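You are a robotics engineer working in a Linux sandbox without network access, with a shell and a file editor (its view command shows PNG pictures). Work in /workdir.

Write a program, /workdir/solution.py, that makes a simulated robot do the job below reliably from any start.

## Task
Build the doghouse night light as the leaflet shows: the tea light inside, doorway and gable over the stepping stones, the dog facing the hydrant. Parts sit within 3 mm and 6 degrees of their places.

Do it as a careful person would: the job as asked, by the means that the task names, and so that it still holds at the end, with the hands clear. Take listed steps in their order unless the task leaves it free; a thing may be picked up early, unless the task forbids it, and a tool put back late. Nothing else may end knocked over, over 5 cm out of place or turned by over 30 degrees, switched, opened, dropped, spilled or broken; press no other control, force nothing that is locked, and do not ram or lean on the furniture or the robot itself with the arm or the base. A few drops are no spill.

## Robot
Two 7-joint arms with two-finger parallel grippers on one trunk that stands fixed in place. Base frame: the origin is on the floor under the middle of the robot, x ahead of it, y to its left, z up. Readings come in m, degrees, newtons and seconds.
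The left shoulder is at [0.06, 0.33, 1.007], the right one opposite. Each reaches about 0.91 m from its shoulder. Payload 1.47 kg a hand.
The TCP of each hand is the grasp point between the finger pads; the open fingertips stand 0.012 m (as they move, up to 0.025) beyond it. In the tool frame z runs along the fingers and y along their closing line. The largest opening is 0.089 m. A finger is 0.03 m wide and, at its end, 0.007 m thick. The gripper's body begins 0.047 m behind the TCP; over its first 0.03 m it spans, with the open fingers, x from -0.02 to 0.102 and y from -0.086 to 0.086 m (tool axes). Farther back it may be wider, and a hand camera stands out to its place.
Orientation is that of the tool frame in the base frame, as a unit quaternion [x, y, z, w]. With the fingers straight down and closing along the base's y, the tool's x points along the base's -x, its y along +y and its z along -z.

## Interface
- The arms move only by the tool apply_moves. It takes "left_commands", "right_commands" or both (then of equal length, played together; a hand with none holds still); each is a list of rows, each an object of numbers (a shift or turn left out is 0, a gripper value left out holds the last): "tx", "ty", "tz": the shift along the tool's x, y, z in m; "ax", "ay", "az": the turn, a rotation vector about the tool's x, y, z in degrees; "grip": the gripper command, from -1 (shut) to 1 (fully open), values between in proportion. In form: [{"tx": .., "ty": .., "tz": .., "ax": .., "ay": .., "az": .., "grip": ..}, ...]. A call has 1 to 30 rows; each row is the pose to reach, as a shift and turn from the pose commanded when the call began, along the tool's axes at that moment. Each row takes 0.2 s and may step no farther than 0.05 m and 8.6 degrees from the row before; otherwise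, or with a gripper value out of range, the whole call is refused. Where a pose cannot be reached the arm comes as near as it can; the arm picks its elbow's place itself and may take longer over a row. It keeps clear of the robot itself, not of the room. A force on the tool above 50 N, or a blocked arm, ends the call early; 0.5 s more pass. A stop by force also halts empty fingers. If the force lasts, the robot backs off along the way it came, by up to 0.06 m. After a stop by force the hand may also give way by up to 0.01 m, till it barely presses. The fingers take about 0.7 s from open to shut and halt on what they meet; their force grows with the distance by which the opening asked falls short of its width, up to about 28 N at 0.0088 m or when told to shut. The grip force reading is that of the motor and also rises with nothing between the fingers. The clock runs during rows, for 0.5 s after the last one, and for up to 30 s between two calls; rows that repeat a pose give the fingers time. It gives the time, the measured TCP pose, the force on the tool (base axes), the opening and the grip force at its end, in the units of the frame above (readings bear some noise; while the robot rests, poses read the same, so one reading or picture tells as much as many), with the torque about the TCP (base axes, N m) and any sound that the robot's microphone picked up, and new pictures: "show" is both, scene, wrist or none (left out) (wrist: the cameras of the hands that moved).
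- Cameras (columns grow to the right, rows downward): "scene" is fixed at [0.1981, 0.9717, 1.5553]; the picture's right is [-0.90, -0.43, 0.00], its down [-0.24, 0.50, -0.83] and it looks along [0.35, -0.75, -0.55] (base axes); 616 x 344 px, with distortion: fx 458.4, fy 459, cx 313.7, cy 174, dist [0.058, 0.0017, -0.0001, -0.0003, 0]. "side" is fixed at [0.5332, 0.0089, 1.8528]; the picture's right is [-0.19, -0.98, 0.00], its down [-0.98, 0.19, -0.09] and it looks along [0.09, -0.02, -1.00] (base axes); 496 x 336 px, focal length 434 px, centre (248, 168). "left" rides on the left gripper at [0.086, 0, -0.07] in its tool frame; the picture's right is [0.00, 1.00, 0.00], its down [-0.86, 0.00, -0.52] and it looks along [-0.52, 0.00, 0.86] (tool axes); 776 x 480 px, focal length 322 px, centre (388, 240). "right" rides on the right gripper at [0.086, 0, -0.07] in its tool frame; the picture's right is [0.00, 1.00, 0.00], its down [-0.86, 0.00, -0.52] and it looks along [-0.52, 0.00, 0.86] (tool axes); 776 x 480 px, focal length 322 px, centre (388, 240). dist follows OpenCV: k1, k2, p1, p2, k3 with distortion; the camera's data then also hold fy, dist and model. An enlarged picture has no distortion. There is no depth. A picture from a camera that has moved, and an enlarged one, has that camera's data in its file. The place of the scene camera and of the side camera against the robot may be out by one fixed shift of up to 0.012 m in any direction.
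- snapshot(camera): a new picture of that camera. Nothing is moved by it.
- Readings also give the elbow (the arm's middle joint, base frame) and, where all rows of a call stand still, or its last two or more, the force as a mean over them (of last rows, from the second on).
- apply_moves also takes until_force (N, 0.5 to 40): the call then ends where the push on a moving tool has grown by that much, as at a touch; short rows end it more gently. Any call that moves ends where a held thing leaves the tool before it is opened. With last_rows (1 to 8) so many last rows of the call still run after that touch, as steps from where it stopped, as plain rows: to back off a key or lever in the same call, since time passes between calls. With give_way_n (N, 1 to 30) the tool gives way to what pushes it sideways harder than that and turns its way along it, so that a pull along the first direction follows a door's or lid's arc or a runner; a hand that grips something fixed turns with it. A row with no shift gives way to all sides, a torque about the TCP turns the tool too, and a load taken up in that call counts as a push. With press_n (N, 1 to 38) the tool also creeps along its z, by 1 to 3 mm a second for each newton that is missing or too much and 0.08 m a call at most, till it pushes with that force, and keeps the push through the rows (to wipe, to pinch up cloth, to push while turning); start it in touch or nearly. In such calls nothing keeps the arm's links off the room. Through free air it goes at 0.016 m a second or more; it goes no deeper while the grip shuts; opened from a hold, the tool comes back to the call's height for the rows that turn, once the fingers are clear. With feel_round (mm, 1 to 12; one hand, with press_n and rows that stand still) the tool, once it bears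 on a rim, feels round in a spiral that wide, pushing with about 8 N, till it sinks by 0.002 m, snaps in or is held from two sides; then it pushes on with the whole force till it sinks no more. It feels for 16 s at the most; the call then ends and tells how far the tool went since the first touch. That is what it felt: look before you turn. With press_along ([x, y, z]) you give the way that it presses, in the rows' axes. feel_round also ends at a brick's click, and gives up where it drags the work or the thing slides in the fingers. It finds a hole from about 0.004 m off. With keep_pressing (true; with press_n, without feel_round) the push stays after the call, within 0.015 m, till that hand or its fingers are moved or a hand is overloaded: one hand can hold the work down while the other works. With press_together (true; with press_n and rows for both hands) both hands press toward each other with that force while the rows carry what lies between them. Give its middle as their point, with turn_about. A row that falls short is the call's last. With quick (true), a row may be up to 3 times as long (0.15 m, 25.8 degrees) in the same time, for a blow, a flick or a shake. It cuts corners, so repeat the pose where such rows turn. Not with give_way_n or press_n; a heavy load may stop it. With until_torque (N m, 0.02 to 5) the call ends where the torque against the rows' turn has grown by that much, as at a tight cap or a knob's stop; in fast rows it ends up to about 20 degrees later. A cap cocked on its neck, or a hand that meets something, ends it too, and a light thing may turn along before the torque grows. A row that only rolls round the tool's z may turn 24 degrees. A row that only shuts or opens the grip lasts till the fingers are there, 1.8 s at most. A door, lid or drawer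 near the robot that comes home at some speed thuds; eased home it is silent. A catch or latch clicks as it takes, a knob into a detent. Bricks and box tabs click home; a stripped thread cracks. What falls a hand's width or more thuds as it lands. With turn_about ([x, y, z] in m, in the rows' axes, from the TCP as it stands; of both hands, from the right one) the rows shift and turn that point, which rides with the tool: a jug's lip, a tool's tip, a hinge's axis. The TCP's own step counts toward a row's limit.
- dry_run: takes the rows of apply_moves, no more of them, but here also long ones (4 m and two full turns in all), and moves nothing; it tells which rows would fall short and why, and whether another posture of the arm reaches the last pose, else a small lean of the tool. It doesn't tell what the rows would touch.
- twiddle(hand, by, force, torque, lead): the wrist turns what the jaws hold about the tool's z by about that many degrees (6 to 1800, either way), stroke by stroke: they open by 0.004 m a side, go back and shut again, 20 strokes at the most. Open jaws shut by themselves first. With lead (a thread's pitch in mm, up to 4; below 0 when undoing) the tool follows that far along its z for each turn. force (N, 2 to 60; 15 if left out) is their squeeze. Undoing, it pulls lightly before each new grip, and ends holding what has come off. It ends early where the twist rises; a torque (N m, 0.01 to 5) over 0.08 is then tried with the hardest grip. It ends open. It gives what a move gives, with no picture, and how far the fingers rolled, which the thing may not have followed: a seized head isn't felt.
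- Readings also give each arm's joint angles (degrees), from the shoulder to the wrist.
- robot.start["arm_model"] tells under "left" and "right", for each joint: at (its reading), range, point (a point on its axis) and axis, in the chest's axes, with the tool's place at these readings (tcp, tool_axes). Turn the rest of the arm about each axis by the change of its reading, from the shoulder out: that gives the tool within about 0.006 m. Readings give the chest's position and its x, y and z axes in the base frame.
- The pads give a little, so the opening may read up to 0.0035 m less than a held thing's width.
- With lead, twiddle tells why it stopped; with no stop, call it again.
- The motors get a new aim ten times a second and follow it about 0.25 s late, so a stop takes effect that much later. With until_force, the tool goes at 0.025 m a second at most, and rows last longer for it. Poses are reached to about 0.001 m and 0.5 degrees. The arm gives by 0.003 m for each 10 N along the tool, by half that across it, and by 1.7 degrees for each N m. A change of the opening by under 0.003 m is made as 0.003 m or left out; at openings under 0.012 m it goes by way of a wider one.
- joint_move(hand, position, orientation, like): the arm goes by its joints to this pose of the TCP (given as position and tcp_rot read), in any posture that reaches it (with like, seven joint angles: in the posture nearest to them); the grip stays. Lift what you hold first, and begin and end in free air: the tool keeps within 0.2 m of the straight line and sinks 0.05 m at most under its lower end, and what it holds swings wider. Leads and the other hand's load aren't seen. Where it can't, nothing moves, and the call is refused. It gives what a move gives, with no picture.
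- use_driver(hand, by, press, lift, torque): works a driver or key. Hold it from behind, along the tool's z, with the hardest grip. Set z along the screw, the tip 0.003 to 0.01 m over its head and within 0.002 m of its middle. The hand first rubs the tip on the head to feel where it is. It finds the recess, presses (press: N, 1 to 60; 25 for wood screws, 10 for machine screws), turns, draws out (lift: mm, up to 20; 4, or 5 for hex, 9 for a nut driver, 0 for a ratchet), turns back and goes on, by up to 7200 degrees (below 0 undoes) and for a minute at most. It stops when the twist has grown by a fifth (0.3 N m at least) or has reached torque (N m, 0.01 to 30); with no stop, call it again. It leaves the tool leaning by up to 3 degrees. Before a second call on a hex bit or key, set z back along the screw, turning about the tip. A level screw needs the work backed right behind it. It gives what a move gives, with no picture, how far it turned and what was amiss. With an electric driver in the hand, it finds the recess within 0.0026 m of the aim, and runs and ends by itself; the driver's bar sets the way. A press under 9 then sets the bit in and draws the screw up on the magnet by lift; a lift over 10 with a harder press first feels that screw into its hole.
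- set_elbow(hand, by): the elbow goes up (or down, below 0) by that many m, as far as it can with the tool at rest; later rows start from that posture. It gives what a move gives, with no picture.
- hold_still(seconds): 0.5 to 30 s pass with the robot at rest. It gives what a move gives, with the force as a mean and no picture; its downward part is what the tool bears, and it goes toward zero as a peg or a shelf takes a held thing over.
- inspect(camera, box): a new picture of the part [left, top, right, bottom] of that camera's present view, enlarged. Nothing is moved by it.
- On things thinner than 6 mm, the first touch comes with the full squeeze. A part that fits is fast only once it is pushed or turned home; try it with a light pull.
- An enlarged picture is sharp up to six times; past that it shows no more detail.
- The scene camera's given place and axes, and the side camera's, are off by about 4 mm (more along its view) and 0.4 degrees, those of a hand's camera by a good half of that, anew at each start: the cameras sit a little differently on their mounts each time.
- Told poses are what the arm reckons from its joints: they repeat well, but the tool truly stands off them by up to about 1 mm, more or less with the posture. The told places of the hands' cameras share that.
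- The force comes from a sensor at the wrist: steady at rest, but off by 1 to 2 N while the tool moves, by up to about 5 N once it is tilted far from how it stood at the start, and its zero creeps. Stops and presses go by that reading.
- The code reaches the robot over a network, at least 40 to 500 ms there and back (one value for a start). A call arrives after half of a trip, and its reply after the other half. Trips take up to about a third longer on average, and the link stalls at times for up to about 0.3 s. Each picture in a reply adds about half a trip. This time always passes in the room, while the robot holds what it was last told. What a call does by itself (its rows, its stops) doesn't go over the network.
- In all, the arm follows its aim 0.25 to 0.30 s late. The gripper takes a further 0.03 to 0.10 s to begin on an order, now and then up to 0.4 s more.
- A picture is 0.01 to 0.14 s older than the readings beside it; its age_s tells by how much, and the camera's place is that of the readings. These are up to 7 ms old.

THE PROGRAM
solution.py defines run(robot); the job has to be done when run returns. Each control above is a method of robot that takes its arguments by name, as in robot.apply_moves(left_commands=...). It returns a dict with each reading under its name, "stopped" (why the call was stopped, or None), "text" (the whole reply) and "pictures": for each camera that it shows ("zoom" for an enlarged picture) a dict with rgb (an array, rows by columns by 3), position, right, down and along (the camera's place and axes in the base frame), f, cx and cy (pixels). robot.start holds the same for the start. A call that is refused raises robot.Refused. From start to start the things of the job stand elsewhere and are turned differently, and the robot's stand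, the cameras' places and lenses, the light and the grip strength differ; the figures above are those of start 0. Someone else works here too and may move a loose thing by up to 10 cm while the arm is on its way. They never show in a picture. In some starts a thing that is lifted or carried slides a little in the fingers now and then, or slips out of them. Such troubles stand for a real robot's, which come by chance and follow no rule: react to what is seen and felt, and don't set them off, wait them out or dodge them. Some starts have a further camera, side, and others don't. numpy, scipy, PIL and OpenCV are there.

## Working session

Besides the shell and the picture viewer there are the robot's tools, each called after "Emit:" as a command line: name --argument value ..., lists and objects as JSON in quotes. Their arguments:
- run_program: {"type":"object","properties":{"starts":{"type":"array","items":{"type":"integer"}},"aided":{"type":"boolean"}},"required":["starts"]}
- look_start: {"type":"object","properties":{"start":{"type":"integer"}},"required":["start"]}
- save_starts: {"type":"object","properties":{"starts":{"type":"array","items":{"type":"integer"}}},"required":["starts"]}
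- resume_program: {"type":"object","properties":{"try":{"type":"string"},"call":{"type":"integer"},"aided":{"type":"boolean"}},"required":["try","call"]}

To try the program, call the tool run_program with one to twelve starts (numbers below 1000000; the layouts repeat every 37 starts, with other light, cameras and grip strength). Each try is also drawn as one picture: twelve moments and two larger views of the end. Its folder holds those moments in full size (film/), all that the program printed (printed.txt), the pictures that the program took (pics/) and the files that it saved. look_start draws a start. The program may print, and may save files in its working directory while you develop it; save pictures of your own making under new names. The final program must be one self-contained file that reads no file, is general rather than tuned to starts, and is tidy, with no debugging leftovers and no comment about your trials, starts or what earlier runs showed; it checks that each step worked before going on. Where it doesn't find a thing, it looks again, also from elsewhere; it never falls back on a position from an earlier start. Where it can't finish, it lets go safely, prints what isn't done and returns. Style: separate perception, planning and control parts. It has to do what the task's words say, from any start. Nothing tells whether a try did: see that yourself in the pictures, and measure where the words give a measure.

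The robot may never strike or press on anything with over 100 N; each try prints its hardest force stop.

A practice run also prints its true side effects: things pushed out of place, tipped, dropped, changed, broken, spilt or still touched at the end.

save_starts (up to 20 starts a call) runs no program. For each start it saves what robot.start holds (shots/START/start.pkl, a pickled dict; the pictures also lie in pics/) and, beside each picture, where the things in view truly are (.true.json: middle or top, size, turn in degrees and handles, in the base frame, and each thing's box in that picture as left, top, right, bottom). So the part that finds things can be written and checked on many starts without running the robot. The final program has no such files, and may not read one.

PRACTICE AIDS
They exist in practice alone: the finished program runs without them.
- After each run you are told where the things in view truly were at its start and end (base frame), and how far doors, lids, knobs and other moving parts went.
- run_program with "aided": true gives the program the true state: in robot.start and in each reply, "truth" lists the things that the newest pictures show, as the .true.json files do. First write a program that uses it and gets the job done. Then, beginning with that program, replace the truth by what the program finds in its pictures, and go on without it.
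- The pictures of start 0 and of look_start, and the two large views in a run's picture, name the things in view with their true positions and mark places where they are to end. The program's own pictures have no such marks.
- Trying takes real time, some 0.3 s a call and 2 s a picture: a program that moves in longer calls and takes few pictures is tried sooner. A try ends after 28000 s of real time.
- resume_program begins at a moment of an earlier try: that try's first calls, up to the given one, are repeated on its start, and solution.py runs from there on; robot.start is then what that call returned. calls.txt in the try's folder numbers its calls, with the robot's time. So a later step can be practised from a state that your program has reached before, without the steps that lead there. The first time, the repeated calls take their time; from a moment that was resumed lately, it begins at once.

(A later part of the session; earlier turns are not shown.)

```bash
cd /workdir && cat src/i_arm.py src/f_robot.py src/z_dev.py src/z_drop.py
```

```text
# ======================================================================
# Control: one arm with its gripper and its camera
# ======================================================================

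PICTURE_SIZE = np.array([776, 480])
ROW_KEYS = ("tx", "ty", "tz", "ax", "ay", "az")


class Trouble(Exception):
    """A step did not work out; the job may still go on in another way."""


class Arm:
    """told is the tool's pose as the joints tell it; T is that pose set right by the last picture."""

    def __init__(self, robot, side):
        self.robot, self.side = robot, side
        chest = pose(robot.start["chest position"], np.array(robot.start["chest axes"]).T)
        self.chain = Chain(robot.start["arm_model"][side], chest)
        self.focal = robot.start["pictures"][side]["f"]
        outward = np.sign(self.chain.shoulder[1])
        self.home = moved(turn(Z, 20 * outward) @ shift(0.39, 0, 0.03), self.chain.shoulder) @ turn(X, 180) @ turn(Y, 15)
        self.home_q = self.chain.solve([self.home])[0][0]
        self.mount, self.cast, self.offset = np.zeros(6), 0.0, np.eye(4)
        self.load = self.grasp = self.width = None
        self.note(robot.start)

    @property
    def T(self):
        return self.offset @ self.told

    @property
    def camera(self):
        return nudge(self.T @ CAMERA_IN_TOOL, self.mount)

    def note(self, reply):
        if f"{self.side}_position" in reply:
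            self.told = pose(reply[f"{self.side}_position"],
                             Rotation.from_quat(reply[f"{self.side}_tcp_rot"]).as_matrix())
            self.q = np.radians(reply[f"{self.side}_joint angles"])
            self.opening = reply[f"{self.side}_grip_width"]
        if self.load:
            self.load.T = self.T @ self.grasp
        return reply

    def trust(self, view):
        """Takes over the error that a fit has found in the pose of this arm's camera."""
        self.offset = view.T @ inverse(view.told)

    def command(self, rows, **options):
        """Plays rows; tells why they were stopped, if they were."""
        return self.note(self.robot.apply_moves(**{f"{self.side}_commands": rows}, **options))["stopped"]

    def follow(self, poses, **options):
        """Moves the tool through poses, one to a row, in as few calls as the limits allow."""
        poses, reached = list(poses), self.T
        while poses:
            rows, last, start = [], np.zeros(6), reached
            while poses and len(rows) < 30:
                twist = twist_between(start, poses[0])
                if rows and np.linalg.norm(twist[3:] - last[3:]) > np.radians(8.5):
                    break
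                rows.append(dict(zip(ROW_KEYS, map(float, np.r_[twist[:3], np.degrees(twist[3:])]))))
                last, reached = twist, poses.pop(0)
            stopped = self.command(rows, **options)
            if stopped:
                return stopped
            if gap(self.T, reached)[0] > 0.015:
                return "the arm fell short"
        return None

    def line(self, goal, step=4 * MM, **options):
        """Moves the tool straight to a pose, at most `step` metres a row, and lets it come to rest."""
        twist = twist_between(self.T, goal)
        distance, angle = gap(self.T, goal)
        n = int(max(distance / step, angle / 2)) + 1
        return self.follow([nudge(self.T, twist * (k + 1) / n) for k in range(n)] + [goal], **options)

    def sweep(self, postures, goal):
        """Moves the tool along a planned path, starting and ending gently."""
        self.offset = np.eye(4)
        tools = np.concatenate([[self.T], self.chain.forward(postures[:-1])[0], [goal]])
        steps = np.array([twist_between(a, b) for a, b in zip(tools, tools[1:])])
        rows = np.maximum(np.linalg.norm(steps[:, :3], axis=1) / 0.04,
                          np.linalg.norm(steps[:, 3:], axis=1) / np.radians(7.5)) + 1e-6
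        passed = np.r_[0, np.cumsum(rows)]
        count = np.arange(int(passed[-1]) + 6)
        speeds = np.minimum(1, 0.15 * np.minimum(count + 1, count[::-1] + 0.7) ** 1.2)
        poses = []
        for progress in np.cumsum(speeds) / speeds.sum() * passed[-1]:
            i = min(np.searchsorted(passed, progress, "right") - 1, len(steps) - 1)
            poses.append(nudge(tools[i], steps[i] * (progress - passed[i]) / rows[i]))
        return self.follow(poses + [goal, goal])

    def unfold(self):
        """Goes home by its joints, which puts the elbow up; tells whether it could."""
        self.offset = np.eye(4)
        try:
            self.note(self.robot.joint_move(
                hand=self.side, position=self.home[:3, 3].tolist(), like=np.degrees(self.home_q).tolist(),
                orientation=Rotation.from_matrix(self.home[:3, :3]).as_quat().tolist()))
        except self.robot.Refused:
            return False
        return True

    def raise_elbow(self):
        """Puts the elbow back up where it has sagged; the tool stays at rest."""
        usual, met = self.chain.solve([self.told])
        wanted, present = self.chain.forward(np.array([usual[0], self.q]))[1][:, 3, 2]
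        if met[0] and wanted - present > 0.03:
            with contextlib.suppress(self.robot.Refused):
                self.note(self.robot.set_elbow(hand=self.side, by=float(wanted - present + 0.01)))

    @property
    def is_twisted(self):
        """Whether the shoulder or the wrist has turned over."""
        q = np.degrees(self.q)
        return abs(q[2]) > 90 or abs(q[4]) > 140 or q[5] < 0

    def open_to(self, opening):
        self.command([{"grip": float(np.clip(2 * opening / 0.0888 - 1, -1, 1))}])

    def holds(self, width):
        """Whether the shut jaws stand as they do on a thing of this width."""
        return max(width - 4.5 * MM, 0.5 * width) < self.opening < width + 3 * MM

    def close_up(self, points, screens=()):
        """An enlarged view that holds these points."""
        local = carry(inverse(self.camera), np.asarray(points))
        pixels = PICTURE_SIZE / 2 + self.focal * local[:, :2] / np.maximum(local[:, 2:], 0.02)
        pixels = np.clip(pixels, 0, PICTURE_SIZE)
        half = PICTURE_SIZE / 2 * np.clip(np.max((np.ptp(pixels, axis=0) + 8) / PICTURE_SIZE), 1 / 6, 1)
        middle = np.clip((pixels.min(0) + pixels.max(0)) / 2, half, PICTURE_SIZE - half)
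        box = [int(v) for v in np.r_[middle - half, middle + half]]
        picture = self.note(self.robot.inspect(camera=self.side, box=box))["pictures"]["zoom"]
        axes = np.column_stack([picture[key] for key in ("right", "down", "along")])
        told = pose(picture["position"], Rotation.from_matrix(axes).as_matrix())
        fingers = Body(hand_shape(self.opening, as_screen=True), self.told)
        return View(picture, nudge(told, self.mount), self.side, [fingers, *screens], self.cast)


# ======================================================================
# Control: the two arms in the room
# ======================================================================

class Crew:
    """Moves the arms through free air, clear of the things on the table and of each other."""

    def __init__(self, robot):
        self.arms = [Arm(robot, "left"), Arm(robot, "right")]
        self.scene = None
        table = Shape([(box((330, 1300), 900, (700, 850)), "table"), (box((780, 1300), 500, (700, 1020)), "white")],
                      spacing=50.0)
        self.unseen = [Body(table, np.eye(4))]

    @property
    def obstacles(self):
        return self.scene.obstacles() if self.scene else self.unseen

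    def other(self, arm):
        return self.arms[arm is self.arms[0]]

    def unfold(self):
        for arm in sorted(self.arms, key=lambda arm: abs(arm.T[1, 3])):
            if not arm.unfold():
                self.park(arm)

    def straighten(self, arm):
        """Gets an arm into its usual kind of posture."""
        arm.raise_elbow()
        if arm.is_twisted:
            back = unit((arm.chain.shoulder - arm.T[:3, 3]) * (1, 1, 0))
            arm.line(moved(arm.T, max(arm.home[2, 3] - arm.T[2, 3], 0) * (Z + 0.3 * back)), step=0.02)
            if arm.T[2, 3] > arm.home[2, 3] - 0.05:
                arm.unfold()

    def travel(self, arm, goal, q, may_ask=True):
        """Brings a tool to a pose, if need be after sending the other arm home. Tells whether a way was found."""
        other = self.other(arm)
        self.straighten(arm)
        path = plan_path(arm, goal, q, self.obstacles, other)
        if path is None and not hand_clear(arm, arm.T, self.obstacles, 0.01):
            arm.line(moved(arm.T, 0.04 * Z), until_force=8)
            path = plan_path(arm, goal, q, self.obstacles, other)
        if path is None and may_ask and not other.load and self.park(other):
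            path = plan_path(arm, goal, q, self.obstacles, other)
        stopped = path is not None and arm.sweep(path, goal)
        if stopped:
            arm.line(moved(arm.T, 0.03 * Z), until_force=10)
            raise Trouble(f"the {arm.side} arm was stopped on its way: {stopped}")
        return path is not None

    def park(self, arm):
        return gap(arm.T, arm.home)[0] > 0.02 and self.travel(arm, arm.home, arm.home_q, may_ask=False)

    def bring(self, arm, goal, q, postures):
        """Brings a tool to a pose, with room made for the postures that follow."""
        other = self.other(arm)
        if not arms_clear(arm, postures, other, other.q[None], 0.035).all():
            self.park(other)
        if not (arms_clear(arm, postures, other, other.q[None], 0.01).all() and self.travel(arm, goal, q)):
            raise Trouble(f"the {arm.side} arm finds no way")

    def spread(self, arm, opening):
        """Sets the opening of an empty hand, after backing off till there is room for that."""
        if abs(arm.opening - opening) > 2 * MM:
            for back in (0.0, 0.02, 0.04, 0.06):
                if not collides(Body(hand_shape(opening), arm.T @ shift(z=-back)), self.obstacles, 3 * MM):
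                    break
            if back:
                arm.line(arm.T @ shift(z=-back), step=0.01)
            arm.open_to(opening)

    def aim(self, outlook, arms, busy=None, through=()):
        """Brings the camera of one of the arms to a good place and gives that arm, or None.

        busy: postures that the other arm is about to take; it then stays where it is.
        """
        occluders = [body for body in self.obstacles if body not in through]
        if busy is not None:
            worker = self.other(arms[0])
            occluders.append(Body(hand_shape(worker.opening), worker.T))
        options, tries = outlook.viewpoints(arms, occluders), 0
        if busy is not None and options:
            clear = arms_clear(arms[0], np.array([q for _, _, q in options]), worker, np.vstack([busy, worker.q]), 0.035)
            options = list(itertools.compress(options, clear))
        for arm, tool, q in options[:600]:
            if q is arm.q:
                return arm
            if links_clear(arm, q[None], self.obstacles)[0] and hand_clear(arm, tool, self.obstacles, 0.02, SAFE_HEIGHT):
                if self.travel(arm, tool, q, may_ask=busy is None):
                    return arm
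                tries += 1
                if tries > 8:
                    break
        return None

    def pictures(self, points, distance, elevations, arms=None, window=None, through=(), earlier=()):
        """Views of points, one from each of several sets of elevations, each from a new side."""
        views = []
        for steepness in elevations:
            outlook = Outlook(points, distance, steepness, [*earlier, *(view.eye for view in views)])
            arm = self.aim(outlook, arms or self.arms, through=through)
            if arm:
                views.append(arm.close_up(points if window is None else window))
        return views


# ======================================================================
# The robot's own shape and kinematics
# ======================================================================

MAX_OPENING = 88.5 * MM
CAMERA_IN_TOOL = pose((0.086, 0, -0.07)) @ turn(Y, -31.18) @ turn(Z, 90)


def fingertip(opening):
    """How far the fingertips stand beyond the TCP: they swing on links 55 mm long."""
    return np.sqrt((55 * MM) ** 2 - (opening / 2 - 8 * MM) ** 2) - 29.5 * MM


def finger_pieces(opening_mm, swell=0.0):
    w, tip = opening_mm / 2, fingertip(opening_mm * MM) / MM
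    pivot = tip - 45.5
    knee = [np.interp(w, (2, 11, 22, 44.4), v) for v in ((56, 64, 73, 87), (-39, -43, -49, -67))]
    face = [(s * (x + swell), z + swell) for s in (1, -1) for x, z in ((13, tip), (15, tip - 2), (15, tip - 43))]
    link = [(w + 19, pivot + 2), (w + 36, pivot - 11), knee, (50, -85), (w + 10, pivot - 8)]
    finger = [slab(face, (w - swell / 3, w + 7.5 + swell)),
              box(9 + swell, (w + 7, w + 14 + swell), (tip - 43, tip - 7 + swell)),
              np.vstack([box(15 + swell, (w + 1.5, w + 19 + swell), (pivot - 6, pivot + 7 + swell)),
                         box(14, (12, 27), (-76, -75))]),
              np.array([(x, y, z) for y, z in link for x in (-8 - swell, 8 + swell)])]
    return [(piece * (1, s, 1), "mat") for s in (1, -1) for piece in finger]


@functools.lru_cache(maxsize=None)
def _hand_shape(opening_mm, as_screen):
    if as_screen:
        return Shape(finger_pieces(opening_mm, swell=1.5), spacing=20.0)
    casing = [np.vstack([box(24, 50, (-48, -46)), box(38, 50, (-150, -120))]),
              box((-60, -30), 18, (-119, -77)), box(40, (-54, 40), (-182, -150)),
              lathe((45, -290), (42, -182), corners=8),
              carry(turn(Y, -31.18), box(14, 14, (-27, 1))) + (86, 0, -70),
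              np.vstack([box((36, 38), 6, (-126, -112)), box((84, 90), 6, (-92, -84))])]
    return Shape(finger_pieces(opening_mm) + [(piece, "mat") for piece in casing], spacing=5.0)


def hand_shape(opening, as_screen=False):
    """The gripper at an opening; as a screen, only its fingers, a little too large."""
    return _hand_shape(int(round(np.clip(opening, 0, MAX_OPENING) / MM)), as_screen)


class Chain:
    """Kinematics of one arm, for many postures at a time."""

    def __init__(self, model, chest):
        self.rest = np.radians(model["at"])
        self.limits = np.radians(model["range"])
        self.points = carry(chest, np.array(model["point"]))
        self.axes = unit(np.array(model["axis"]) @ chest[:3, :3].T)
        axes = Rotation.from_matrix(np.array(model["tool_axes"]).T).as_matrix()
        self.tool = chest @ pose(model["tcp"], axes)
        self.shoulder = self.points[0]

    def forward(self, q):
        """Tool poses, and a point on each joint's axis and that axis."""
        n = len(q)
        R, t = np.tile(np.eye(3), (n, 1, 1)), np.zeros((n, 3))
        points, axes = np.empty((n, 7, 3)), np.empty((n, 7, 3))
        for j in range(7):
            points[:, j], axes[:, j] = R @ self.points[j] + t, R @ self.axes[j]
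            K = np.cross(np.eye(3), self.axes[j])
            a = (q[:, j] - self.rest[j])[:, None, None]
            R = R @ (np.eye(3) + np.sin(a) * K + (1 - np.cos(a)) * (K @ K))
            t = points[:, j] - R @ self.points[j]
        T = np.tile(np.eye(4), (n, 1, 1))
        T[:, :3, :3], T[:, :3, 3] = R @ self.tool[:3, :3], R @ self.tool[:3, 3] + t
        return T, points, axes

    def solve(self, targets, near=None):
        """Postures for an array of tool poses, elbow up or near a given one, and which are met."""
        targets = np.asarray(targets)
        q = self._guess(targets) if near is None else np.tile(near, (len(targets), 1))
        met = np.zeros(len(q), bool)
        busy = np.flatnonzero(np.linalg.norm(targets[:, :3, 3] - 0.247 * targets[:, :3, 2]
                                             - self.shoulder, axis=1) < 0.725)
        for _ in range(30):
            if not len(busy):
                break
            step, error = self._descend(q[busy], targets[busy], relax=near is None)
            q[busy] += step
            q[:, :6] = np.clip(q[:, :6], self.limits[:6, 0] + 0.1, self.limits[:6, 1] - 0.1)
            q[:, 3] = np.maximum(q[:, 3], np.radians(30))
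            met[busy] = error < 0.7 * MM
            busy = busy[(error > 0.05 * MM) | (np.abs(step).max(1) > 0.01)]
        if near is None:
            q[:, 6] = (q[:, 6] + np.pi) % (2 * np.pi) - np.pi
        return q, met & (np.abs(q[:, 6]) < self.limits[6, 1] - (0.2 if near is None else 0.03))

    def spheres(self, q):
        """Centres (for each posture) and radii of spheres that cover the arm and the hand."""
        T, points, axes = self.forward(q)
        elbow, wrist, flange = points[:, 3], points[:, 4], points[:, 6]
        forearm = axes[:, 4] * np.sum((elbow - wrist) * axes[:, 4], 1, keepdims=True)
        cover = [(points[:, 0] + k * (elbow - points[:, 0]), 0.075) for k in (0, 0.33, 0.67, 1)]
        cover += [(wrist + k * forearm, 0.06) for k in (0.8, 0.6, 0.4, 0.2)]
        cover += [(wrist, 0.075), (flange - 0.09 * T[:, :3, 2], 0.06), (flange - 0.03 * T[:, :3, 2], 0.06)]
        cover += [(T[:, :3, 3] + T[:, :3, :3] @ p, r) for p, r in (
            ((0, 0, -0.11), 0.065), ((0, 0.04, -0.055), 0.05), ((0, -0.04, -0.055), 0.05),
            ((0, 0.03, 0), 0.035), ((0, -0.03, 0), 0.035), ((0.088, 0, -0.082), 0.028))]
        return np.stack([c for c, _ in cover], 1), np.array([r for _, r in cover])

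    def _guess(self, targets):
        reach = targets[:, :3, 3] - 0.2 * targets[:, :3, 2] - self.shoulder
        q = np.tile(np.radians([0.0, 15, 0, 105, 0, 60, 0]), (len(targets), 1))
        q[:, 0] = np.arctan2(reach[:, 1], reach[:, 0]) * np.sign(self.axes[0, 2])
        T, _, axes = self.forward(q)
        swing = np.cross(T[:, :3, 2], targets[:, :3, 2])
        swing = unit(swing) * np.arccos(np.clip(np.sum(T[:, :3, 2] * targets[:, :3, 2], 1), -1, 1))[:, None]
        wanted = Rotation.from_rotvec(-swing).apply(targets[:, :3, 0].copy())
        q[:, 6] = np.arctan2(np.sum(np.cross(T[:, :3, 0], wanted) * axes[:, 6], 1),
                             np.sum(T[:, :3, 0] * wanted, 1))
        return q

    def _descend(self, q, targets, relax):
        T, points, axes = self.forward(q)
        spin = rotvec(targets[:, :3, :3] @ T[:, :3, :3].transpose(0, 2, 1))
        error = np.hstack([targets[:, :3, 3] - T[:, :3, 3], 0.3 * spin])
        J = np.concatenate([np.cross(axes, T[:, None, :3, 3] - points), 0.3 * axes], 2)
        drift = np.zeros_like(q)
        if relax:
            drift[:, 2] = -0.5 * q[:, 2]
        rest = error - np.einsum("nj,njk->nk", drift, J)
        gram = J.transpose(0, 2, 1) @ J + 1e-4 * np.eye(6)
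        step = drift + (J @ np.linalg.solve(gram, rest[..., None]))[..., 0]
        step *= np.minimum(1, 0.4 / np.maximum(np.abs(step).max(1, keepdims=True), 1e-9))
        return step, np.linalg.norm(error, axis=1)


# ---------------------------------------------------------------- dev hooks
import pickle, time, traceback
np.set_printoptions(precision=2, suppress=True, linewidth=200)
DEV = dict(calls=[], log=[], t=0.0, npic=0, out='', replay=False, drawn=0)
def log(*a):
    line = f"[{len(DEV['calls'])} {DEV['t']:.0f}s] " + ' '.join(str(x) for x in a); DEV['log'].append(line)
    if DEV['replay']: print(line, flush=True)
class Recorder:
    def __init__(self, robot):
        self._r = robot; self.start = robot.start; self.Refused = robot.Refused
    def __getattr__(self, name):
        def call(**kw):
            try: r = getattr(self._r, name)(**kw)
            except self.Refused as e:
                DEV['calls'].append((name, kw, dict(refused=str(e)))); log('REFUSED', name, e); raise
            rec = {k: v for k, v in r.items() if k not in ('pictures', 'text', 'truth')}
            rec['pictures'] = {k: dict(p, rgb=None) for k, p in (r.get('pictures') or {}).items()}; DEV['npic'] += len(rec['pictures'])
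            if r.get('truth'): DEV.setdefault('truth', []).append((len(DEV['calls']), r['truth']))
            DEV['calls'].append((name, kw, rec)); DEV['t'] = r.get('time_s', DEV['t']); DEV['last'] = r
            return r
        return call
def wrap(cls, name, after=None, before=None):
    f = getattr(cls, name)
    def g(self, *a, **k):
        pre = before(self, *a, **k) if before else None
        t = time.process_time(); r = f(self, *a, **k)
        if after: after(self, r, pre, time.process_time() - t, *a, **k)
        return r
    setattr(cls, name, g)
def tw(v): return f"({' '.join(f'{x*1e3:.2f}' for x in v[:3])} | {' '.join(f'{x:.2f}' for x in np.degrees(v[3:]))})"
def kit(sc, p): return np.round(carry(inverse(sc.tray.T), p) * 1e3).astype(int).tolist()
def keep(tag, sc, views, bodies): pass
def _cu(self, v, pre, dt, *a, **k):
    v.info = dict(n=DEV['npic'] - 1, call=len(DEV['calls']), f=v.f, cx=v.centre[0] + .5, cy=v.centre[1] + .5, side=self.side, tool=self.told, opening=self.opening, q=self.q, mount=self.mount)
wrap(Arm, 'close_up', _cu)
def snapper(name):
    def before(sc, views, *a):
        def enc(x):
            if isinstance(x, Part): return ('part', sc.parts.index(x))
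            if isinstance(x, Seat): return ('seat', (sc.seats + sc.racks).index(x)) if x in sc.seats + sc.racks else ('place', sc.parts.index(sc.held), x.local)
            if isinstance(x, list): return ('list', [enc(y) for y in x])
            if isinstance(x, np.ndarray) and x.size > 100: return ('points', x.min(0), x.max(0))
            return ('raw', x if isinstance(x, np.ndarray) else None)
        def scr(b):
            k = next((k for k in SHAPES if SHAPES[k] is b.shape), None); return (k, b.T)
        DEV.setdefault('snaps', []).append(dict(tag=name, call=len(DEV['calls']), args=[enc(x) for x in a], plate=sc.plate.T, tray=sc.tray.T, leaflet=sc.leaflet.T if len(sc.leaflet.shape.colours) == 2 else None,
            parts=[(p.T, p.studied, p.last_seen) for p in sc.parts], held=sc.held and sc.parts.index(sc.held), built={sc.seats.index(s): sc.parts.index(p) for s, p in sc.built.items()},
            views=[dict(v.info, T=v.T, told=v.told, cast=v.cast, screens=[scr(b) for b in v.screens]) for v in views]))
    wrap(Scene, name, None, before)
SHAPES = {}
_hs = _hand_shape
def _hand_shape(*k): SHAPES[k] = _hs(*k); return SHAPES[k]
def _cmd(self, r, pre, dt, rows, **o):
    f = np.array(DEV['last'].get(self.side + '_ft_force', (0, 0, 0)))
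    if r or np.linalg.norm(f) > 3 or 'grip' in rows[0]: log('   cmd', self.side, len(rows), o, 'grip' in rows[0] and f'open {self.opening*1e3:.1f} gf {DEV["last"].get(self.side+"_grip_force")}', 'F', f, r and r[:150])
wrap(Arm, 'command', _cmd)
def _sweep(self, r, pre, dt, postures, goal):
    d, a = gap(self.T, goal); dq = np.degrees(np.abs(self.q - postures[-1])).max()
    if d > 1.5 * MM or a > 0.7 or dq > 25: log(f'   sweep {self.side} off {d*1e3:.1f}mm {a:.1f}deg dq {dq:.0f}', np.degrees(self.q).round())
wrap(Arm, 'sweep', _sweep)
wrap(Crew, 'park', lambda self, r, pre, dt, arm: r and log('   park', arm.side))
wrap(Crew, 'aim', lambda self, r, pre, dt, o, *a, **k: (r is None or dt > 4) and log(f'   aim {r and r.side} {dt:.1f}s'))
wrap(Scene, 'calibrate', lambda self, r, pre, dt, views: log('calibrate', {h: (tw(v[0]), v[1]) for h, v in r.items()}, 'plate', self.plate.T[:3, 3] * 1e3, 'tray', tw(twist_between(self.plate.T, self.tray.T)), 'leaflet', self.leaflet.shape.radius.round(3), 'missing', [p.kind.name for p in self.parts if p.T is None and p.kind in dict(RACKED)]))
def _search(self, r, pre, dt, views, points, parts):
    log(f'search {dt:.0f}s', [(p.kind.name, p.T is not None and (kit(self, p.middle), round(angle_between(p.T[:3, 2], Z)), round(self.credit(views, p), 2))) for p in parts]); keep('search', self, views, [p for p in parts if p.T is not None])
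wrap(Scene, 'search_all', _search)
def _study(self, r, pre, dt, views, part, *a):
    log('study', part.kind.name, len(views), 'LOST' if part.T is None else f'{kit(self, part.middle)} tilt {angle_between(part.T[:3,2],Z):.0f} moved {np.linalg.norm(part.middle-carry(pre,part.shape.middle))*1e3:.1f} {Seat(part.kind,Body(None,pre),np.eye(4),0).misfit(part.T)[1]:.0f}deg credit {self.credit(views, part):.2f}')
    keep('study', self, views, [Body(part.shape, pre if part.T is None else part.T)])
wrap(Scene, 'study', _study, lambda self, views, part: part.T)
def _review(self, r, pre, dt, views, parts, *a):
    if len(parts) < 6 or r: log('  review', [(p.kind.name, 'GONE' if p.T is None else tw(twist_between(T, p.T)) + f' {credit(self.evidence(views,p),p,self.obstacles(p),3):.2f}') for p, T in zip(parts, pre) if len(parts) < 6 or p.T is None], 'cam', tw(twist_between(views[0].told, views[0].T)))
    keep('review', self, views[:3], [Body(p.shape, T if p.T is None else p.T) for p, T in zip(parts, pre)])
wrap(Scene, 'review', _review, lambda self, views, parts, *a: [p.T for p in parts])
def _held(self, r, pre, dt, views, cameras, tool, seat):
    log('  held', r, 'd', tw(twist_between(pre, self.held.T)), f'credit {self.credit(views, self.held):.2f}', 'cams', [tw(twist_between(v.told, v.T)) for v in views], f'{dt:.1f}s')
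    keep('held', self, views, [self.held, *self.anchors()])
wrap(Scene, 'locate_held', _held, lambda self, *a: self.held.T)
def off_seat(seat, T): return min((twist_between(seat.T @ S, T) for S in seat.kind.symmetries), key=lambda t: np.linalg.norm(t[3:]))
def _seated(self, r, pre, dt, views, part, seat):
    log('  seated', r, 'arm said', tw(off_seat(seat, pre)), 'seen', tw(off_seat(seat, part.T)), f'credit {self.credit(views, part):.2f}'); keep('seated', self, views, [part, *self.anchors()])
wrap(Scene, 'check_seated', _seated, lambda self, views, part, seat: part.T)
def _take(self, t):
    DEV['takes'] = DEV.get('takes', 0) + 1
    log(f"TAKE {t.part.kind.name} {t.arm.side} at {kit(self.scene, t.part.middle)} w{t.grip.width*1e3:.0f} lean {angle_between((t.part.T@t.grip.tool)[:3,2],-Z):.0f}/{angle_between((t.seat.T@t.symmetry@t.grip.tool)[:3,2],-Z):.0f} cost {t.cost:.1f} ->", 'seat' if t.seat in self.scene.seats else 'rack' if t.seat.depth else 'mat', kit(self.scene, t.seat.T[:3, 3]))
wrap(Builder, 'take', None, _take)
wrap(Builder, 'recover', None, lambda self: log('RECOVER'))
def _audit(self, r, pre, dt, views):
    gone = [(s.kind.name, kit(self, s.T[:3, 3])) for s in pre if s not in self.built]
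    log('AUDIT', len(views), 'of', len(pre), 'unbuilt', gone, f'{dt:.1f}s')
wrap(Scene, 'audit', _audit, lambda self, views: dict(self.built))
wrap(Scene, 'follow_plate', lambda self, r, pre, dt, *a: r and log('PLATE MOVED', tw(twist_between(pre, self.plate.T))), lambda self, *a: self.plate.T)
wrap(Arm, 'raise_elbow', lambda self, r, pre, dt: np.abs(pre - self.q).max() > 0.01 and log('   elbow', self.side, np.degrees(pre).round(), '->', np.degrees(self.q).round()), lambda self: self.q)
wrap(Arm, 'unfold', lambda self, r, pre, dt: log('   unfold', self.side, r, np.degrees(pre).round()), lambda self: self.q)
wrap(Builder, 'set_down', None, lambda self, arm: log('SET DOWN', arm.load.kind.name))
wrap(Scene, 'confirm', lambda self, r, pre, dt, view, part: r and log('  confirm', part.kind.name, tw(twist_between(pre, part.T))), lambda self, view, part: part.T)
_nt = next_transfer
def next_transfer(scene, arms, parts, seat):
    t = time.process_time(); r = _nt(scene, arms, parts, seat); t = time.process_time() - t
    if t > 8 or r is None:
        log(f'   plan {t:.0f}s', r is not None)
        if r is None: DEV.setdefault('snaps', []).append(dict(tag='plan', call=len(DEV['calls']), args=[], plate=scene.plate.T, tray=scene.tray.T, leaflet=scene.leaflet.T if len(scene.leaflet.shape.colours) == 2 else None, parts=[(p.T, p.studied, p.last_seen) for p in scene.parts], held=None, built={scene.seats.index(s): scene.parts.index(p) for s, p in scene.built.items()}, views=[], clutter=[(c.shape.corners, c.T) for c in scene.clutter]))
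    return r
for _n in ('audit', 'calibrate', 'search_all', 'study', 'review', 'locate_held', 'check_seated'): snapper(_n)
_init = Trouble.__init__
def _trouble(self, *a): _init(self, *a); log('TROUBLE', *a)
Trouble.__init__ = _trouble
_run = run
def run(robot):
    try: _run(Recorder(robot))
    except Exception: log(traceback.format_exc()); print(traceback.format_exc()[-600:])
    if not DEV['replay']:
        open('log.txt', 'w').write('\n'.join(DEV['log']) + '\n')
        start = dict(robot.start, pictures={k: dict(p, rgb=None) for k, p in robot.start['pictures'].items()})
        pickle.dump(dict(start=start, calls=DEV['calls'], truth=DEV.get('truth'), snaps=DEV.get('snaps')), open('rec.pkl', 'wb'))
        print(f"robot time {DEV['t']:.0f}s, {len(DEV['calls'])} calls")


# ---------------------------------------------------------------- practice only: provoke drops to exercise the recovery
DROP = dict(p=0.3, rng=None, when=None, n=0, most=5)
def _arm_drop(self, t):
    if DROP['rng'] is None: DROP['rng'] = np.random.default_rng(int(abs(self.crew.arms[0].robot.start['pictures']['left']['f']) * 1e4 + abs(self.crew.arms[0].robot.start['left_position'][1]) * 1e4))
    r = DROP['rng']; DROP['when'] = r.choice(['sweep', 'sweep', 'hover']) if r.random() < DROP['p'] and DROP['n'] < DROP['most'] and DEV.get('takes', 0) > r.integers(0, 8) else None
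wrap(Builder, 'take', None, _arm_drop)
def _drop(arm):
    DROP['when'] = None; DROP['n'] += 1; log('DROP', arm.load.kind.name, 'at', (arm.load.middle * 1e3).round())
    arm.open_to(max(arm.width + 14 * MM, 0.02)); arm.open_to(0.0)
    return 'the held thing left the tool (practice)'
_follow = Arm.follow
def _follow_drop(self, poses, **o):
    poses = list(poses)
    if self.load and DROP['when'] == 'sweep' and not o and len(poses) > 8:
        return _follow(self, poses[:DROP['rng'].integers(3, len(poses))]) or _drop(self)
    return _follow(self, poses, **o)
Arm.follow = _follow_drop
wrap(Builder, 'sight', None, lambda self, arm, *a: DROP['when'] == 'hover' and _drop(arm))
```

```bash
cd /workdir && cat src/a_geom.py src/b_shape.py src/c_kit.py
```

```text
import collections
import contextlib
import functools
import itertools
from dataclasses import dataclass, field

import cv2
import numpy as np
from scipy.spatial import ConvexHull
from scipy.spatial.transform import Rotation

MM = 1e-3
X, Y, Z = np.eye(3)


# ======================================================================
# Geometry
# ======================================================================

def unit(v):
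    v = np.asarray(v, float)
    return v / np.maximum(np.linalg.norm(v, axis=-1, keepdims=True), 1e-12)


def pose(position=(0, 0, 0), rotation=None):
    T = np.eye(4)
    T[:3, 3] = position
    if rotation is not None:
        T[:3, :3] = rotation
    return T


def turn(axis, degrees):
    return pose(rotation=Rotation.from_rotvec(unit(axis) * degrees, degrees=True).as_matrix())


def shift(x=0.0, y=0.0, z=0.0):
    return pose((x, y, z))


def moved(T, offset):
    """T, displaced by an offset given in the outer frame."""
    return pose(offset) @ T


def inverse(T):
    return pose(-T[:3, :3].T @ T[:3, 3], T[:3, :3].T)


def carry(T, points):
    return points @ T[:3, :3].T + T[:3, 3]


def rotvec(R):
    return Rotation.from_matrix(R).as_rotvec()


def nudge(T, twist):
    """T, shifted by twist[:3] and turned by twist[3:], both in its own axes."""
    return T @ pose(twist[:3], Rotation.from_rotvec(twist[3:]).as_matrix())


def twist_between(A, B):
    """The twist that nudges A into B."""
    D = inverse(A) @ B
    return np.r_[D[:3, 3], rotvec(D[:3, :3])]


def gap(A, B):
    """Distance (m) and angle (degrees) between two poses."""
    twist = twist_between(A, B)
    return np.linalg.norm(twist[:3]), np.degrees(np.linalg.norm(twist[3:]))


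def angle_between(a, b):
    return np.degrees(np.arccos(np.clip(unit(a) @ unit(b), -1, 1)))


def align(a, b):
    """The smallest rotation that takes direction a to direction b."""
    axis = np.cross(a, b)
    if np.linalg.norm(axis) < 1e-9:
        axis = np.cross(a, X if abs(unit(a)[0]) < 0.9 else Y)
    return turn(axis, angle_between(a, b))


def heading(v):
    return np.degrees(np.arctan2(v[1], v[0]))


def direction(azimuth, elevation):
    """The direction of a look toward an azimuth, so many degrees below the horizon."""
    a, e = np.radians([azimuth, elevation])
    return np.array([np.cos(a) * np.cos(e), np.sin(a) * np.cos(e), -np.sin(e)])


# ======================================================================
# Shapes: unions of convex pieces, written down in millimetres
# ======================================================================

def box(x, y, z):
    """Corners of a box; each side is a (low, high) pair, or a half width."""
    sides = [side if isinstance(side, tuple) else (-side, side) for side in (x, y, z)]
    return np.array(list(itertools.product(*sides)), float)


def slab(outline, half):
    """An outline in x and z, drawn out along y."""
    sides = half if isinstance(half, tuple) else (-half, half)
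    return np.array([(x, y, z) for x, z in outline for y in sides], float)


def oval(x, y, rx, ry=None, corners=24):
    a = np.linspace(0, 2 * np.pi, corners, endpoint=False)
    return np.column_stack([x + rx * np.cos(a), y + (ry or rx) * np.sin(a)])


def oblong(x, y, hx, hy):
    return np.array([(x - hx, y - hy), (x + hx, y - hy), (x + hx, y + hy), (x - hx, y + hy)])


def lathe(*profile, corners=20):
    """A body of revolution about z, from (radius, height) pairs."""
    return np.array([(x, y, z) for r, z in profile for x, y in oval(0, 0, r, corners=corners)])


def peg(hx, hy, length, top=0.0, chamfer=1.5):
    return np.vstack([box(hx, hy, (chamfer - length, top)),
                      box(hx - chamfer, hy - chamfer, (-length, top))])


def on_top(outline, z):
    """A closed line on a level face."""
    return np.array([(x, y, z) for x, y in outline], float), Z


def on_side(outline, y):
    """A closed line on a face that looks along y."""
    return np.array([(x, y, z) for x, z in outline], float), np.sign(y) * Y


def cut_line(a, b, spacing):
    """Evenly spread points on a line, and the length that each stands for."""
    length = np.linalg.norm(b - a)
    n = max(1, round(length / spacing))
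    return a + np.outer((np.arange(n) + 0.5) / n, b - a), length / n


class Shape:
    """Holds the faces of its pieces, and sample points on its edges and its skin.

    A piece is (corners, colour) or (corners, colour, radius of its rounded edges).
    Marks are lines on flat faces: the rims of holes.
    """

    def __init__(self, pieces, marks=(), spacing=1.5):
        hulls = [ConvexHull(piece[0] * MM) for piece in pieces]
        faces = [np.unique(h.equations.round(6) + 0.0, axis=0) for h in hulls]
        self.planes = np.vstack(faces)
        self.first_plane = np.cumsum([0] + [len(f) for f in faces[:-1]])
        self.corners = np.vstack([h.points[h.vertices] for h in hulls])
        self.piece_corners = [h.points[h.vertices] for h in hulls]
        self.colours = [piece[1] for piece in pieces]
        self.low, self.high = self.corners.min(0), self.corners.max(0)
        self.middle = (self.low + self.high) / 2
        self.radius = np.linalg.norm(self.corners - self.middle, axis=1).max()
        self._sample_edges(pieces, hulls, marks, spacing * MM)
        self._sample_skin(hulls, 2 * spacing * MM)
        probes = np.vstack([self.corners, self.edge_point[~self.edge_is_mark]])
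        self.probes = probes[np.sort(np.unique((probes / (2 * MM)).round(), axis=0, return_index=True)[1])]

    @property
    def upside_down(self):
        """The half turn about x through the shape's middle."""
        return shift(*self.middle) @ turn(X, 180) @ shift(*-self.middle)

    def piece_distances(self, points):
        """How far each point is outside each piece (a lower bound; negative inside)."""
        heights = points @ self.planes[:, :3].T + self.planes[:, 3]
        return np.maximum.reduceat(heights, self.first_plane, axis=1)

    def distance(self, points):
        return self.piece_distances(points).min(1)

    def hides(self, eye, points):
        """Which points cannot be seen from the eye."""
        at_eye = self.planes[:, :3] @ eye + self.planes[:, 3]
        rise = (points - eye) @ self.planes[:, :3].T
        crossing = -at_eye / np.where(rise == 0, 1e-12, rise)
        enter = np.maximum.reduceat(np.where(rise < 0, crossing, 0), self.first_plane, axis=1)
        leave = np.minimum.reduceat(np.where(rise >= 0, crossing, 1), self.first_plane, axis=1)
        return (enter < np.minimum(leave, 1)).any(1)

    def _sample_edges(self, pieces, hulls, marks, spacing):
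        rows = []
        for index, (piece, hull) in enumerate(zip(pieces, hulls)):
            rounding = piece[2] * MM if len(piece) > 2 else 0.0
            for i, neighbours in enumerate(hull.neighbors):
                for k, j in enumerate(neighbours):
                    n1, n2 = hull.equations[i, :3], hull.equations[j, :3]
                    if j > i and n1 @ n2 < 0.9999:
                        a, b = hull.points[np.delete(hull.simplices[i], k)]
                        points, length = cut_line(a, b, spacing)
                        rows += [np.r_[p, unit(b - a), n1, n2, length, rounding, index] for p in points]
        for line, normal in marks:
            for a, b in zip(line * MM, np.roll(line, 1, axis=0) * MM):
                points, length = cut_line(a, b, spacing)
                rows += [np.r_[p, unit(b - a), normal, normal, length, 0, -1] for p in points]
        rows = np.array(rows)
        owner = rows[:, 14].astype(int)
        depth = self.piece_distances(rows[:, :3])
        alike = np.array(self.colours)[owner, None] == np.array(self.colours)
        buried = depth < np.where(alike, 0.05 * MM, -0.05 * MM)
        buried[np.arange(len(rows)), owner] = False
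        on_skin = np.abs(depth.min(1)) < 0.1 * MM
        rows = rows[np.where(owner < 0, on_skin, ~buried.any(1))]
        self.edge_point, self.edge_along = rows[:, 0:3], rows[:, 3:6]
        self.edge_n1, self.edge_n2 = rows[:, 6:9], rows[:, 9:12]
        self.edge_length, self.edge_rounding = rows[:, 12], rows[:, 13]
        self.edge_is_mark = rows[:, 14] < 0
        self.edge_is_sharp = self.edge_is_mark | (np.sum(self.edge_n1 * self.edge_n2, 1) < 0.72)

    def _sample_skin(self, hulls, spacing):
        rng = np.random.default_rng(0)
        points, normals, owners = [], [], []
        for index, hull in enumerate(hulls):
            triangles = hull.points[hull.simplices]
            area = np.linalg.norm(np.cross(*(triangles[:, 1:] - triangles[:, :1]).swapaxes(0, 1)), axis=1)
            n = int(hull.area / spacing ** 2) + 1
            chosen = np.searchsorted(np.cumsum(area) / area.sum(), (np.arange(n) + 0.5) / n)
            points.append(np.einsum("nk,nkj->nj", rng.dirichlet((1, 1, 1), n), triangles[chosen]))
            normals.append(hull.equations[chosen, :3])
            owners.append(np.full(n, index))
        points, normals, owners = map(np.concatenate, (points, normals, owners))
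        bare = self.distance(points + 0.1 * MM * normals) > 0
        self.skin_point, self.skin_normal = points[bare], normals[bare]
        self.skin_colour = np.array(self.colours)[owners[bare]]


@dataclass(eq=False)
class Body:
    """A shape at a pose in the robot's base frame."""
    shape: Shape
    T: np.ndarray

    @property
    def middle(self):
        return carry(self.T, self.shape.middle)

    @property
    def bottom(self):
        return (self.shape.corners @ self.T[2, :3]).min() + self.T[2, 3]

    def distance(self, points):
        return self.shape.distance(carry(inverse(self.T), points))

    def touches(self, points, margin):
        """Which points come within margin of the body."""
        local = carry(inverse(self.T), points)
        close = np.all((local > self.shape.low - margin) & (local < self.shape.high + margin), -1)
        close[close] = self.shape.distance(local[close]) < margin
        return close

    def hides(self, eye, points):
        hidden = np.zeros(len(points), bool)
        rays, offset = unit(points - eye), self.middle - eye
        near = np.flatnonzero(offset @ offset - (rays @ offset) ** 2 < self.shape.radius ** 2)
        if len(near):
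            back = inverse(self.T)
            hidden[near] = self.shape.hides(carry(back, eye), carry(back, points[near]))
        return hidden


# ======================================================================
# The kit. Plate and tray have their origin in the middle of the house, level with
# the plate's top; the stepping stones lie toward -x. A part has its origin where
# it is seated, and z up.
# ======================================================================

PITCH = 75.0
HOUSE_HOLES = [(x * PITCH / 2, y * PITCH / 2) for y in (1, -1) for x in (1, -1)]
FENCE_HOLES = [(x * PITCH / 2, -1.5 * PITCH) for x in (1, -1)]
TREE_HOLE, HYDRANT_HOLE, DOG_SLOT = (0.0, -81.5), (-72.5, -122.5), (-72.5, -62.5)
SLOT_MIDDLES = [(x, y) for x in (90, 5) for y in (150, 245, 340)] + [(-85, 150)]
MAT_TOP, TABLE_TOP, RACK_TOP = -20.0, -31.0, -5.0
PLATE_HEIGHT = 0.771
TRAY_FROM_PLATE = shift(2.5 * MM, -2.5 * MM)
ROUND_PEG = lathe((2.5, -12), (4, -10), (4, 0), corners=14)


def plate_shape():
    rims = [oblong(x, y, 4.87, 4.87) for x, y in HOUSE_HOLES + FENCE_HOLES]
    rims += [oval(0, 0, 19.75, corners=40), oval(*TREE_HOLE, 4.4), oval(*HYDRANT_HOLE, 4.4),
             oblong(*DOG_SLOT, 4.4, 11.35)]
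    board, recess = box((-92.4, 59.5), (-142.4, 67.5), (-18.0, 0.0)), lathe((19.75, -1), (19.75, 0), corners=40)
    return Shape([(board, "grass"), (recess, "wood")], [on_top(rim, 0.0) for rim in rims], spacing=2.0)


def table_shape():
    return Shape([(box((-212.0, 600.0), 700.0, (TABLE_TOP - 60, TABLE_TOP)), "table")], spacing=50.0)


def tray_shape():
    height = (MAT_TOP + 0.25, RACK_TOP)
    racks = [box((x - 11, x + 11), (105.0, 390.0), height) for x in (90, 5, -85)]
    racks += [box((80.0, 110.0), (-465.0, -175.0), height), box((-10.0, 20.0), (-445.0, -335.0), height)]
    rims = [oblong(95, y, 4.8, 4.8) for y in range(-195, -446, -50)] + [oval(5, y, 4.4) for y in (-357, -423)]
    rims += [oblong(x, y, 2.7, 33) for x, y in SLOT_MIDDLES] + [oblong(-85, 245, 4.4, 11.4)]
    board, mat = (box((-165.0, 135.0), (-475.0, 405.0), (low, MAT_TOP)) for low in (TABLE_TOP, MAT_TOP - 0.3))
    return Shape([(board, "wood"), (mat, "mat")] + [(rack, "wood", 0.3) for rack in racks],
                 [on_top(rim, RACK_TOP) for rim in rims], spacing=4.0)


def post_shape(height, colour):
    bars = [box(x, y, (0.0, height)) for x in ((-9, -3), (3, 9)) for y in ((-9, -3), (3, 9))]
    return Shape([(bar, colour, 0.8) for bar in bars]
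                 + [(box(4.5, 4.5, (0.0, height)), colour), (peg(4.5, 4.5, 14), "wood")])


def wall_shape():
    outline = [(s * x, z) for s in (1, -1) for x, z in ((30.5, 0), (32.5, 3), (32.5, 62), (30.5, 65))]
    return Shape([(slab(outline, 2.5), "white", 0.6)],
                 [on_side(oval(0, 32.5, 11.2), y) for y in (2.5, -2.5)], spacing=2.0)


def doorway_shape():
    outlines = [[(s * x, z) for x, z in half] for s in (1, -1) for half in (
        ((16, 0), (30.5, 0), (32.5, 3), (32.5, 62), (30.5, 65), (16, 65)),
        ((16, 30), (14.8, 36.1), (16, 65), (14.8, 65)), ((14.8, 36.1), (11.3, 41.3), (11.3, 65), (14.8, 65)),
        ((11.3, 41.3), (6.1, 44.8), (6.1, 65), (11.3, 65)), ((6.1, 44.8), (0, 46), (0, 65), (6.1, 65)))]
    return Shape([(slab(outline, 2.5), "blue", 0.6) for outline in outlines], spacing=2.0)


def fence_shape():
    pickets = [slab([(x - 5, 0), (x + 5, 0), (x + 5, 29.5), (x, 34.3), (x - 5, 29.5)], 2.5)
               for x in np.linspace(-27.5, 27.5, 5)]
    rails = [box(30, 1.5, z) for z in ((5, 10), (20, 25))]
    return Shape([(p, "white", 0.6) for p in pickets] + [(r, "white") for r in rails], spacing=2.0)


def roof_shape():
    slopes = [slab([(s * 54.2, 0), (s * 49.6, 0), (s * 8, 31.3), (s * 8, 35.1)], 51) for s in (1, -1)]
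    gable = slab([(-47, 0), (47, 0), (8, 31.5), (-8, 31.5)], 46.8)
    plug = [peg(33.5, 27.4, 7), peg(27.4, 33.5, 7)]
    return Shape([(p, "red", 0.3) for p in slopes + [box(8, 52, (31.5, 53))]]
                 + [(gable, "white")] + [(p, "wood") for p in plug],
                 [on_top(oblong(0, 0, 4.4, 4.4), 53)], spacing=3.0)


def bone_shape():
    knobs = [slab(oval(x, z, 6.5, corners=14), 6) for x in (-21, 21) for z in (4.5, 13.5)]
    return Shape([(p, "cream", 0.5) for p in knobs + [box(21, 6, (0, 18))]] + [(peg(4, 4, 12), "wood")])


def tea_light_shape():
    return Shape([(lathe((19, 0), (19, 18), corners=32), "white", 1.2),
                  (lathe((2.5, 18), (4.2, 26), (3, 31), (0.7, 38), corners=12), "flame")])


def hydrant_shape():
    nozzles = [carry(turn(Z, a) @ turn(Y, 90), lathe((3.5, 0), (3.5, length), corners=10)) + (0, 0, 17)
               for a, length in ((90, 10), (180, 10.5), (270, 10))]
    body = [lathe((9.6, 0), (9.6, 3)), lathe((8, 3), (8, 25)),
            lathe((9.6, 25), (8.8, 28), (6, 33)), lathe((2, 33), (2, 36.5), corners=10)]
    return Shape([(p, "yellow") for p in body + nozzles] + [(ROUND_PEG, "wood")], spacing=1.2)


def tree_shape():
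    crown = lathe((12, 22), (17, 28), (17, 46), (12, 60), (3, 71.5))
    return Shape([(crown, "leaf"), (lathe((7, 0), (5.5, 22), corners=14), "bark"), (ROUND_PEG, "wood")])


def dog_shape():
    trunk = [(-19.6, 13.5), (-17.6, 11.5), (16, 11.5), (18.5, 14.5), (18.5, 22), (16, 24.8), (-17.2, 24.8), (-19.6, 22.5)]
    head = [(11.3, 23.5), (18, 21.7), (32, 27.3), (32, 30.3), (20, 37.3), (13.2, 36.8), (11.3, 35.3)]
    tail = [(-20, 21.3), (-16, 23.8), (-24, 34), (-26.6, 32.6)]
    ear = [(10.8, 25), (13.5, 22.6), (16.6, 25.5), (16.6, 35.8), (11.4, 35.8)]
    fur = [slab(head, 6.2), slab(tail, 2.5), box((-19.2, -13), 6.2, (3, 12.5)), box((9.6, 16), 6.2, (3, 12.5))]
    return Shape([(slab(trunk, 6.8), "fur", 2.2)] + [(p, "fur", 0.8) for p in fur]
                 + [(slab(ear, 7), "bark", 0.4), (box((30.5, 33), 3.2, (27, 31)), "bark", 0.5),
                    (box(22.9, 7, (0, 3.3)), "leaf", 0.6), (peg(11, 4, 12), "wood")])


def leaflet_shape():
    sheet = carry(turn(Y, 30), box((0, 3), 210, (0, 298))) + (0, 0, 4)
    return Shape([(sheet, "white"), (box((0, 190), 210, (0, 3)), "white")], spacing=8.0)


@dataclass(eq=False)
class Site:
    """Where jaws get a hold: their closing axis, their width (mm) and the patch (a flat box) that they press."""
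    axis: np.ndarray
    width: float
    patch: np.ndarray
    flaw: float = 0.0


@dataclass(eq=False)
class Kind:
    """folds: in how many turns about z the part is the same. twirls: turns in which it only looks alike.

    ups: the directions that may point up when the part is laid down on the mat.
    """
    name: str
    shape: Shape
    folds: int
    sites: list
    twirls: tuple = ()
    ups: tuple = (Y, -Y)
    reversible: bool = False

    def symmetries(self):
        turns = [turn(Z, 360 * k / self.folds) for k in range(self.folds)]
        return turns + [T @ self.shape.upside_down for T in turns if self.reversible]


def sites_round(width, heights, flaw=0.0):
    return [Site(direction(a, 0), width, carry(turn(Z, a), box(0, 1, heights)), flaw) for a in range(0, 180, 30)]


def site_upright(low, high, x, y, flaw):
    """A hold on a part's top and bottom."""
    return Site(Z, high - low, box(x, y, ((low + high) / 2,) * 2), flaw)


def post_kind(name, height, colour):
    sites = [Site(X, 18, box(0, 9, (0, height))), Site(Y, 18, box(9, 0, (0, height))),
             site_upright(-14, height, 3, 3, 4)]
    return Kind(name, post_shape(height, colour), 4, sites, twirls=(0, 30, 60), ups=ANY_SIDE)


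ROUND = 12
ANY_SIDE = (X, -X, Y, -Y)
TEA_LIGHT = Kind("tea light", tea_light_shape(), ROUND, sites_round(38, (1, 17)), ups=(Z, Y, -Y, X, -X))
HOUSE_POST = post_kind("house post", 66, "bark")
FENCE_POST = post_kind("fence post", 36, "wood")
WALL = Kind("window wall", wall_shape(), 2, reversible=True, sites=[
    Site(Y, 5, box(32, 0, (0, 65))), Site(X, 65, box(0, 2.5, (3, 62)), 3), site_upright(0, 65, 30, 2.5, 3)])
DOORWAY = Kind("doorway wall", doorway_shape(), 2, [
    Site(Y, 5, box(32, 0, (46, 65))), Site(X, 65, box(0, 2.5, (3, 62)), 3),
    *[Site(Y, 5, box(leg, 0, (0, 46)), 1) for leg in ((-32, -16), (16, 32))],
    *[site_upright(0, 65, leg, 2.5, 4) for leg in ((-30, -16), (16, 30))]])
FENCE = Kind("picket fence", fence_shape(), 2, [
    Site(Y, 5, box(32, 0, (0, 31))), Site(X, 65, box(0, 2.5, (0, 29)), 3), site_upright(0, 34.3, 20, 2.5, 4)])
ROOF = Kind("roof", roof_shape(), 2, ups=(Z, Y, -Y), sites=[
    Site(X, 16, box(0, 52, (35, 53))), Site(X, 67, box(0, 27, (-5.5, 0)), 3), Site(Y, 67, box(27, 0, (-5.5, 0)), 3)])
BONE = Kind("bone sign", bone_shape(), 2, [
    Site(Y, 12, box(26, 0, (0, 18))), Site(X, 55, box(0, 5.5, (4, 14)), 3), site_upright(-12, 18, 3, 3, 5),
    *[site_upright(-2, 20, knob, 5.5, 4) for knob in ((-22, -20), (20, 22))]])
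TREE = Kind("tree", tree_shape(), ROUND, sites_round(34, (28, 46)), ups=ANY_SIDE)
HYDRANT = Kind("hydrant", hydrant_shape(), 1, twirls=tuple(range(0, 360, 30)), ups=ANY_SIDE, sites=[
    Site(Y, 20, box(3, 0, (14, 26))), Site(X, 20, box(0, 3, (14, 26)), 1), *sites_round(21, (14, 26), 3),
    site_upright(-12, 36.5, 1.5, 1.5, 5)])
DOG = Kind("dog", dog_shape(), 1, [
    Site(Y, 14, box((-18, 17), 0, (12, 25))), Site(X, 59.6, box((3.1, 3.3), 2.5, (27, 33)), 5),
    Site(X, 45.8, box(0, 6.5, (0, 3.3)), 6), site_upright(-12, 24.8, (-10, 6), 3, 4)])


def at(x, y, z=0.0, yaw=0.0):
    """A pose from millimetres and degrees."""
    return shift(x * MM, y * MM, z * MM) @ turn(Z, yaw)


# The leaflet's steps: the kind of part, its pose on the plate, and how far (mm) it slides in.
HALF = PITCH / 2
STEPS = [
    (TEA_LIGHT, at(0, 0, -4), 4),
    *[(HOUSE_POST, at(x, y), 14) for x, y in HOUSE_HOLES],
    (WALL, at(HALF, 0, yaw=90), 66), (WALL, at(0, HALF), 66), (WALL, at(0, -HALF), 66),
    (DOORWAY, at(-HALF, 0, yaw=90), 66),
    *[(FENCE_POST, at(x, y), 14) for x, y in FENCE_HOLES],
    (FENCE, at(HALF, -PITCH, yaw=90), 66), (FENCE, at(-HALF, -PITCH, yaw=90), 66), (FENCE, at(0, -3 * HALF), 36),
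    (ROOF, at(0, 0, 66, yaw=90), 7),
    (BONE, at(0, 0, 119, yaw=90), 12),
    (TREE, at(*TREE_HOLE), 12), (DOG, at(*DOG_SLOT, yaw=-90), 12), (HYDRANT, at(*HYDRANT_HOLE), 12),
]

# The kinds that have to be in place, as far as the leaflet puts them first, before a kind can go on.
NEEDS = {WALL: (HOUSE_POST,), DOORWAY: (HOUSE_POST,), FENCE: (HOUSE_POST, FENCE_POST),
         ROOF: (TEA_LIGHT, HOUSE_POST, WALL, DOORWAY, FENCE), BONE: (ROOF,)}

# The parts that come standing in the tray's racks; and, in the form of the steps, all seats in the racks.
POST_HOLES = [at(95, y, RACK_TOP + 2) for y in range(-195, -446, -50)]
PANEL_SLOTS = [at(x, y, -18.3, 90) for x, y in SLOT_MIDDLES]
BONE_HOLE = at(-85, 340, RACK_TOP + 2, 90)
RACKED = [*[(HOUSE_POST, T) for T in POST_HOLES[:4]], *zip([WALL] * 3 + [DOORWAY] + [FENCE] * 3, PANEL_SLOTS),
          (BONE, BONE_HOLE)]
RACK_SEATS = [
    *[(kind, T, 12) for kind in (HOUSE_POST, FENCE_POST) for T in POST_HOLES],
    *[(kind, T, 13.3) for kind in (WALL, DOORWAY, FENCE) for T in PANEL_SLOTS],
    (BONE, BONE_HOLE, 10),
    *[(DOG, at(-85, 245, RACK_TOP, yaw), 12) for yaw in (90, -90)],
    *[(kind, at(5, y, RACK_TOP, yaw), 12) for y in (-357, -423)
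      for kind, yaw in ((TREE, 0), (HYDRANT, 0), (HYDRANT, 120), (HYDRANT, 240))],
]
```

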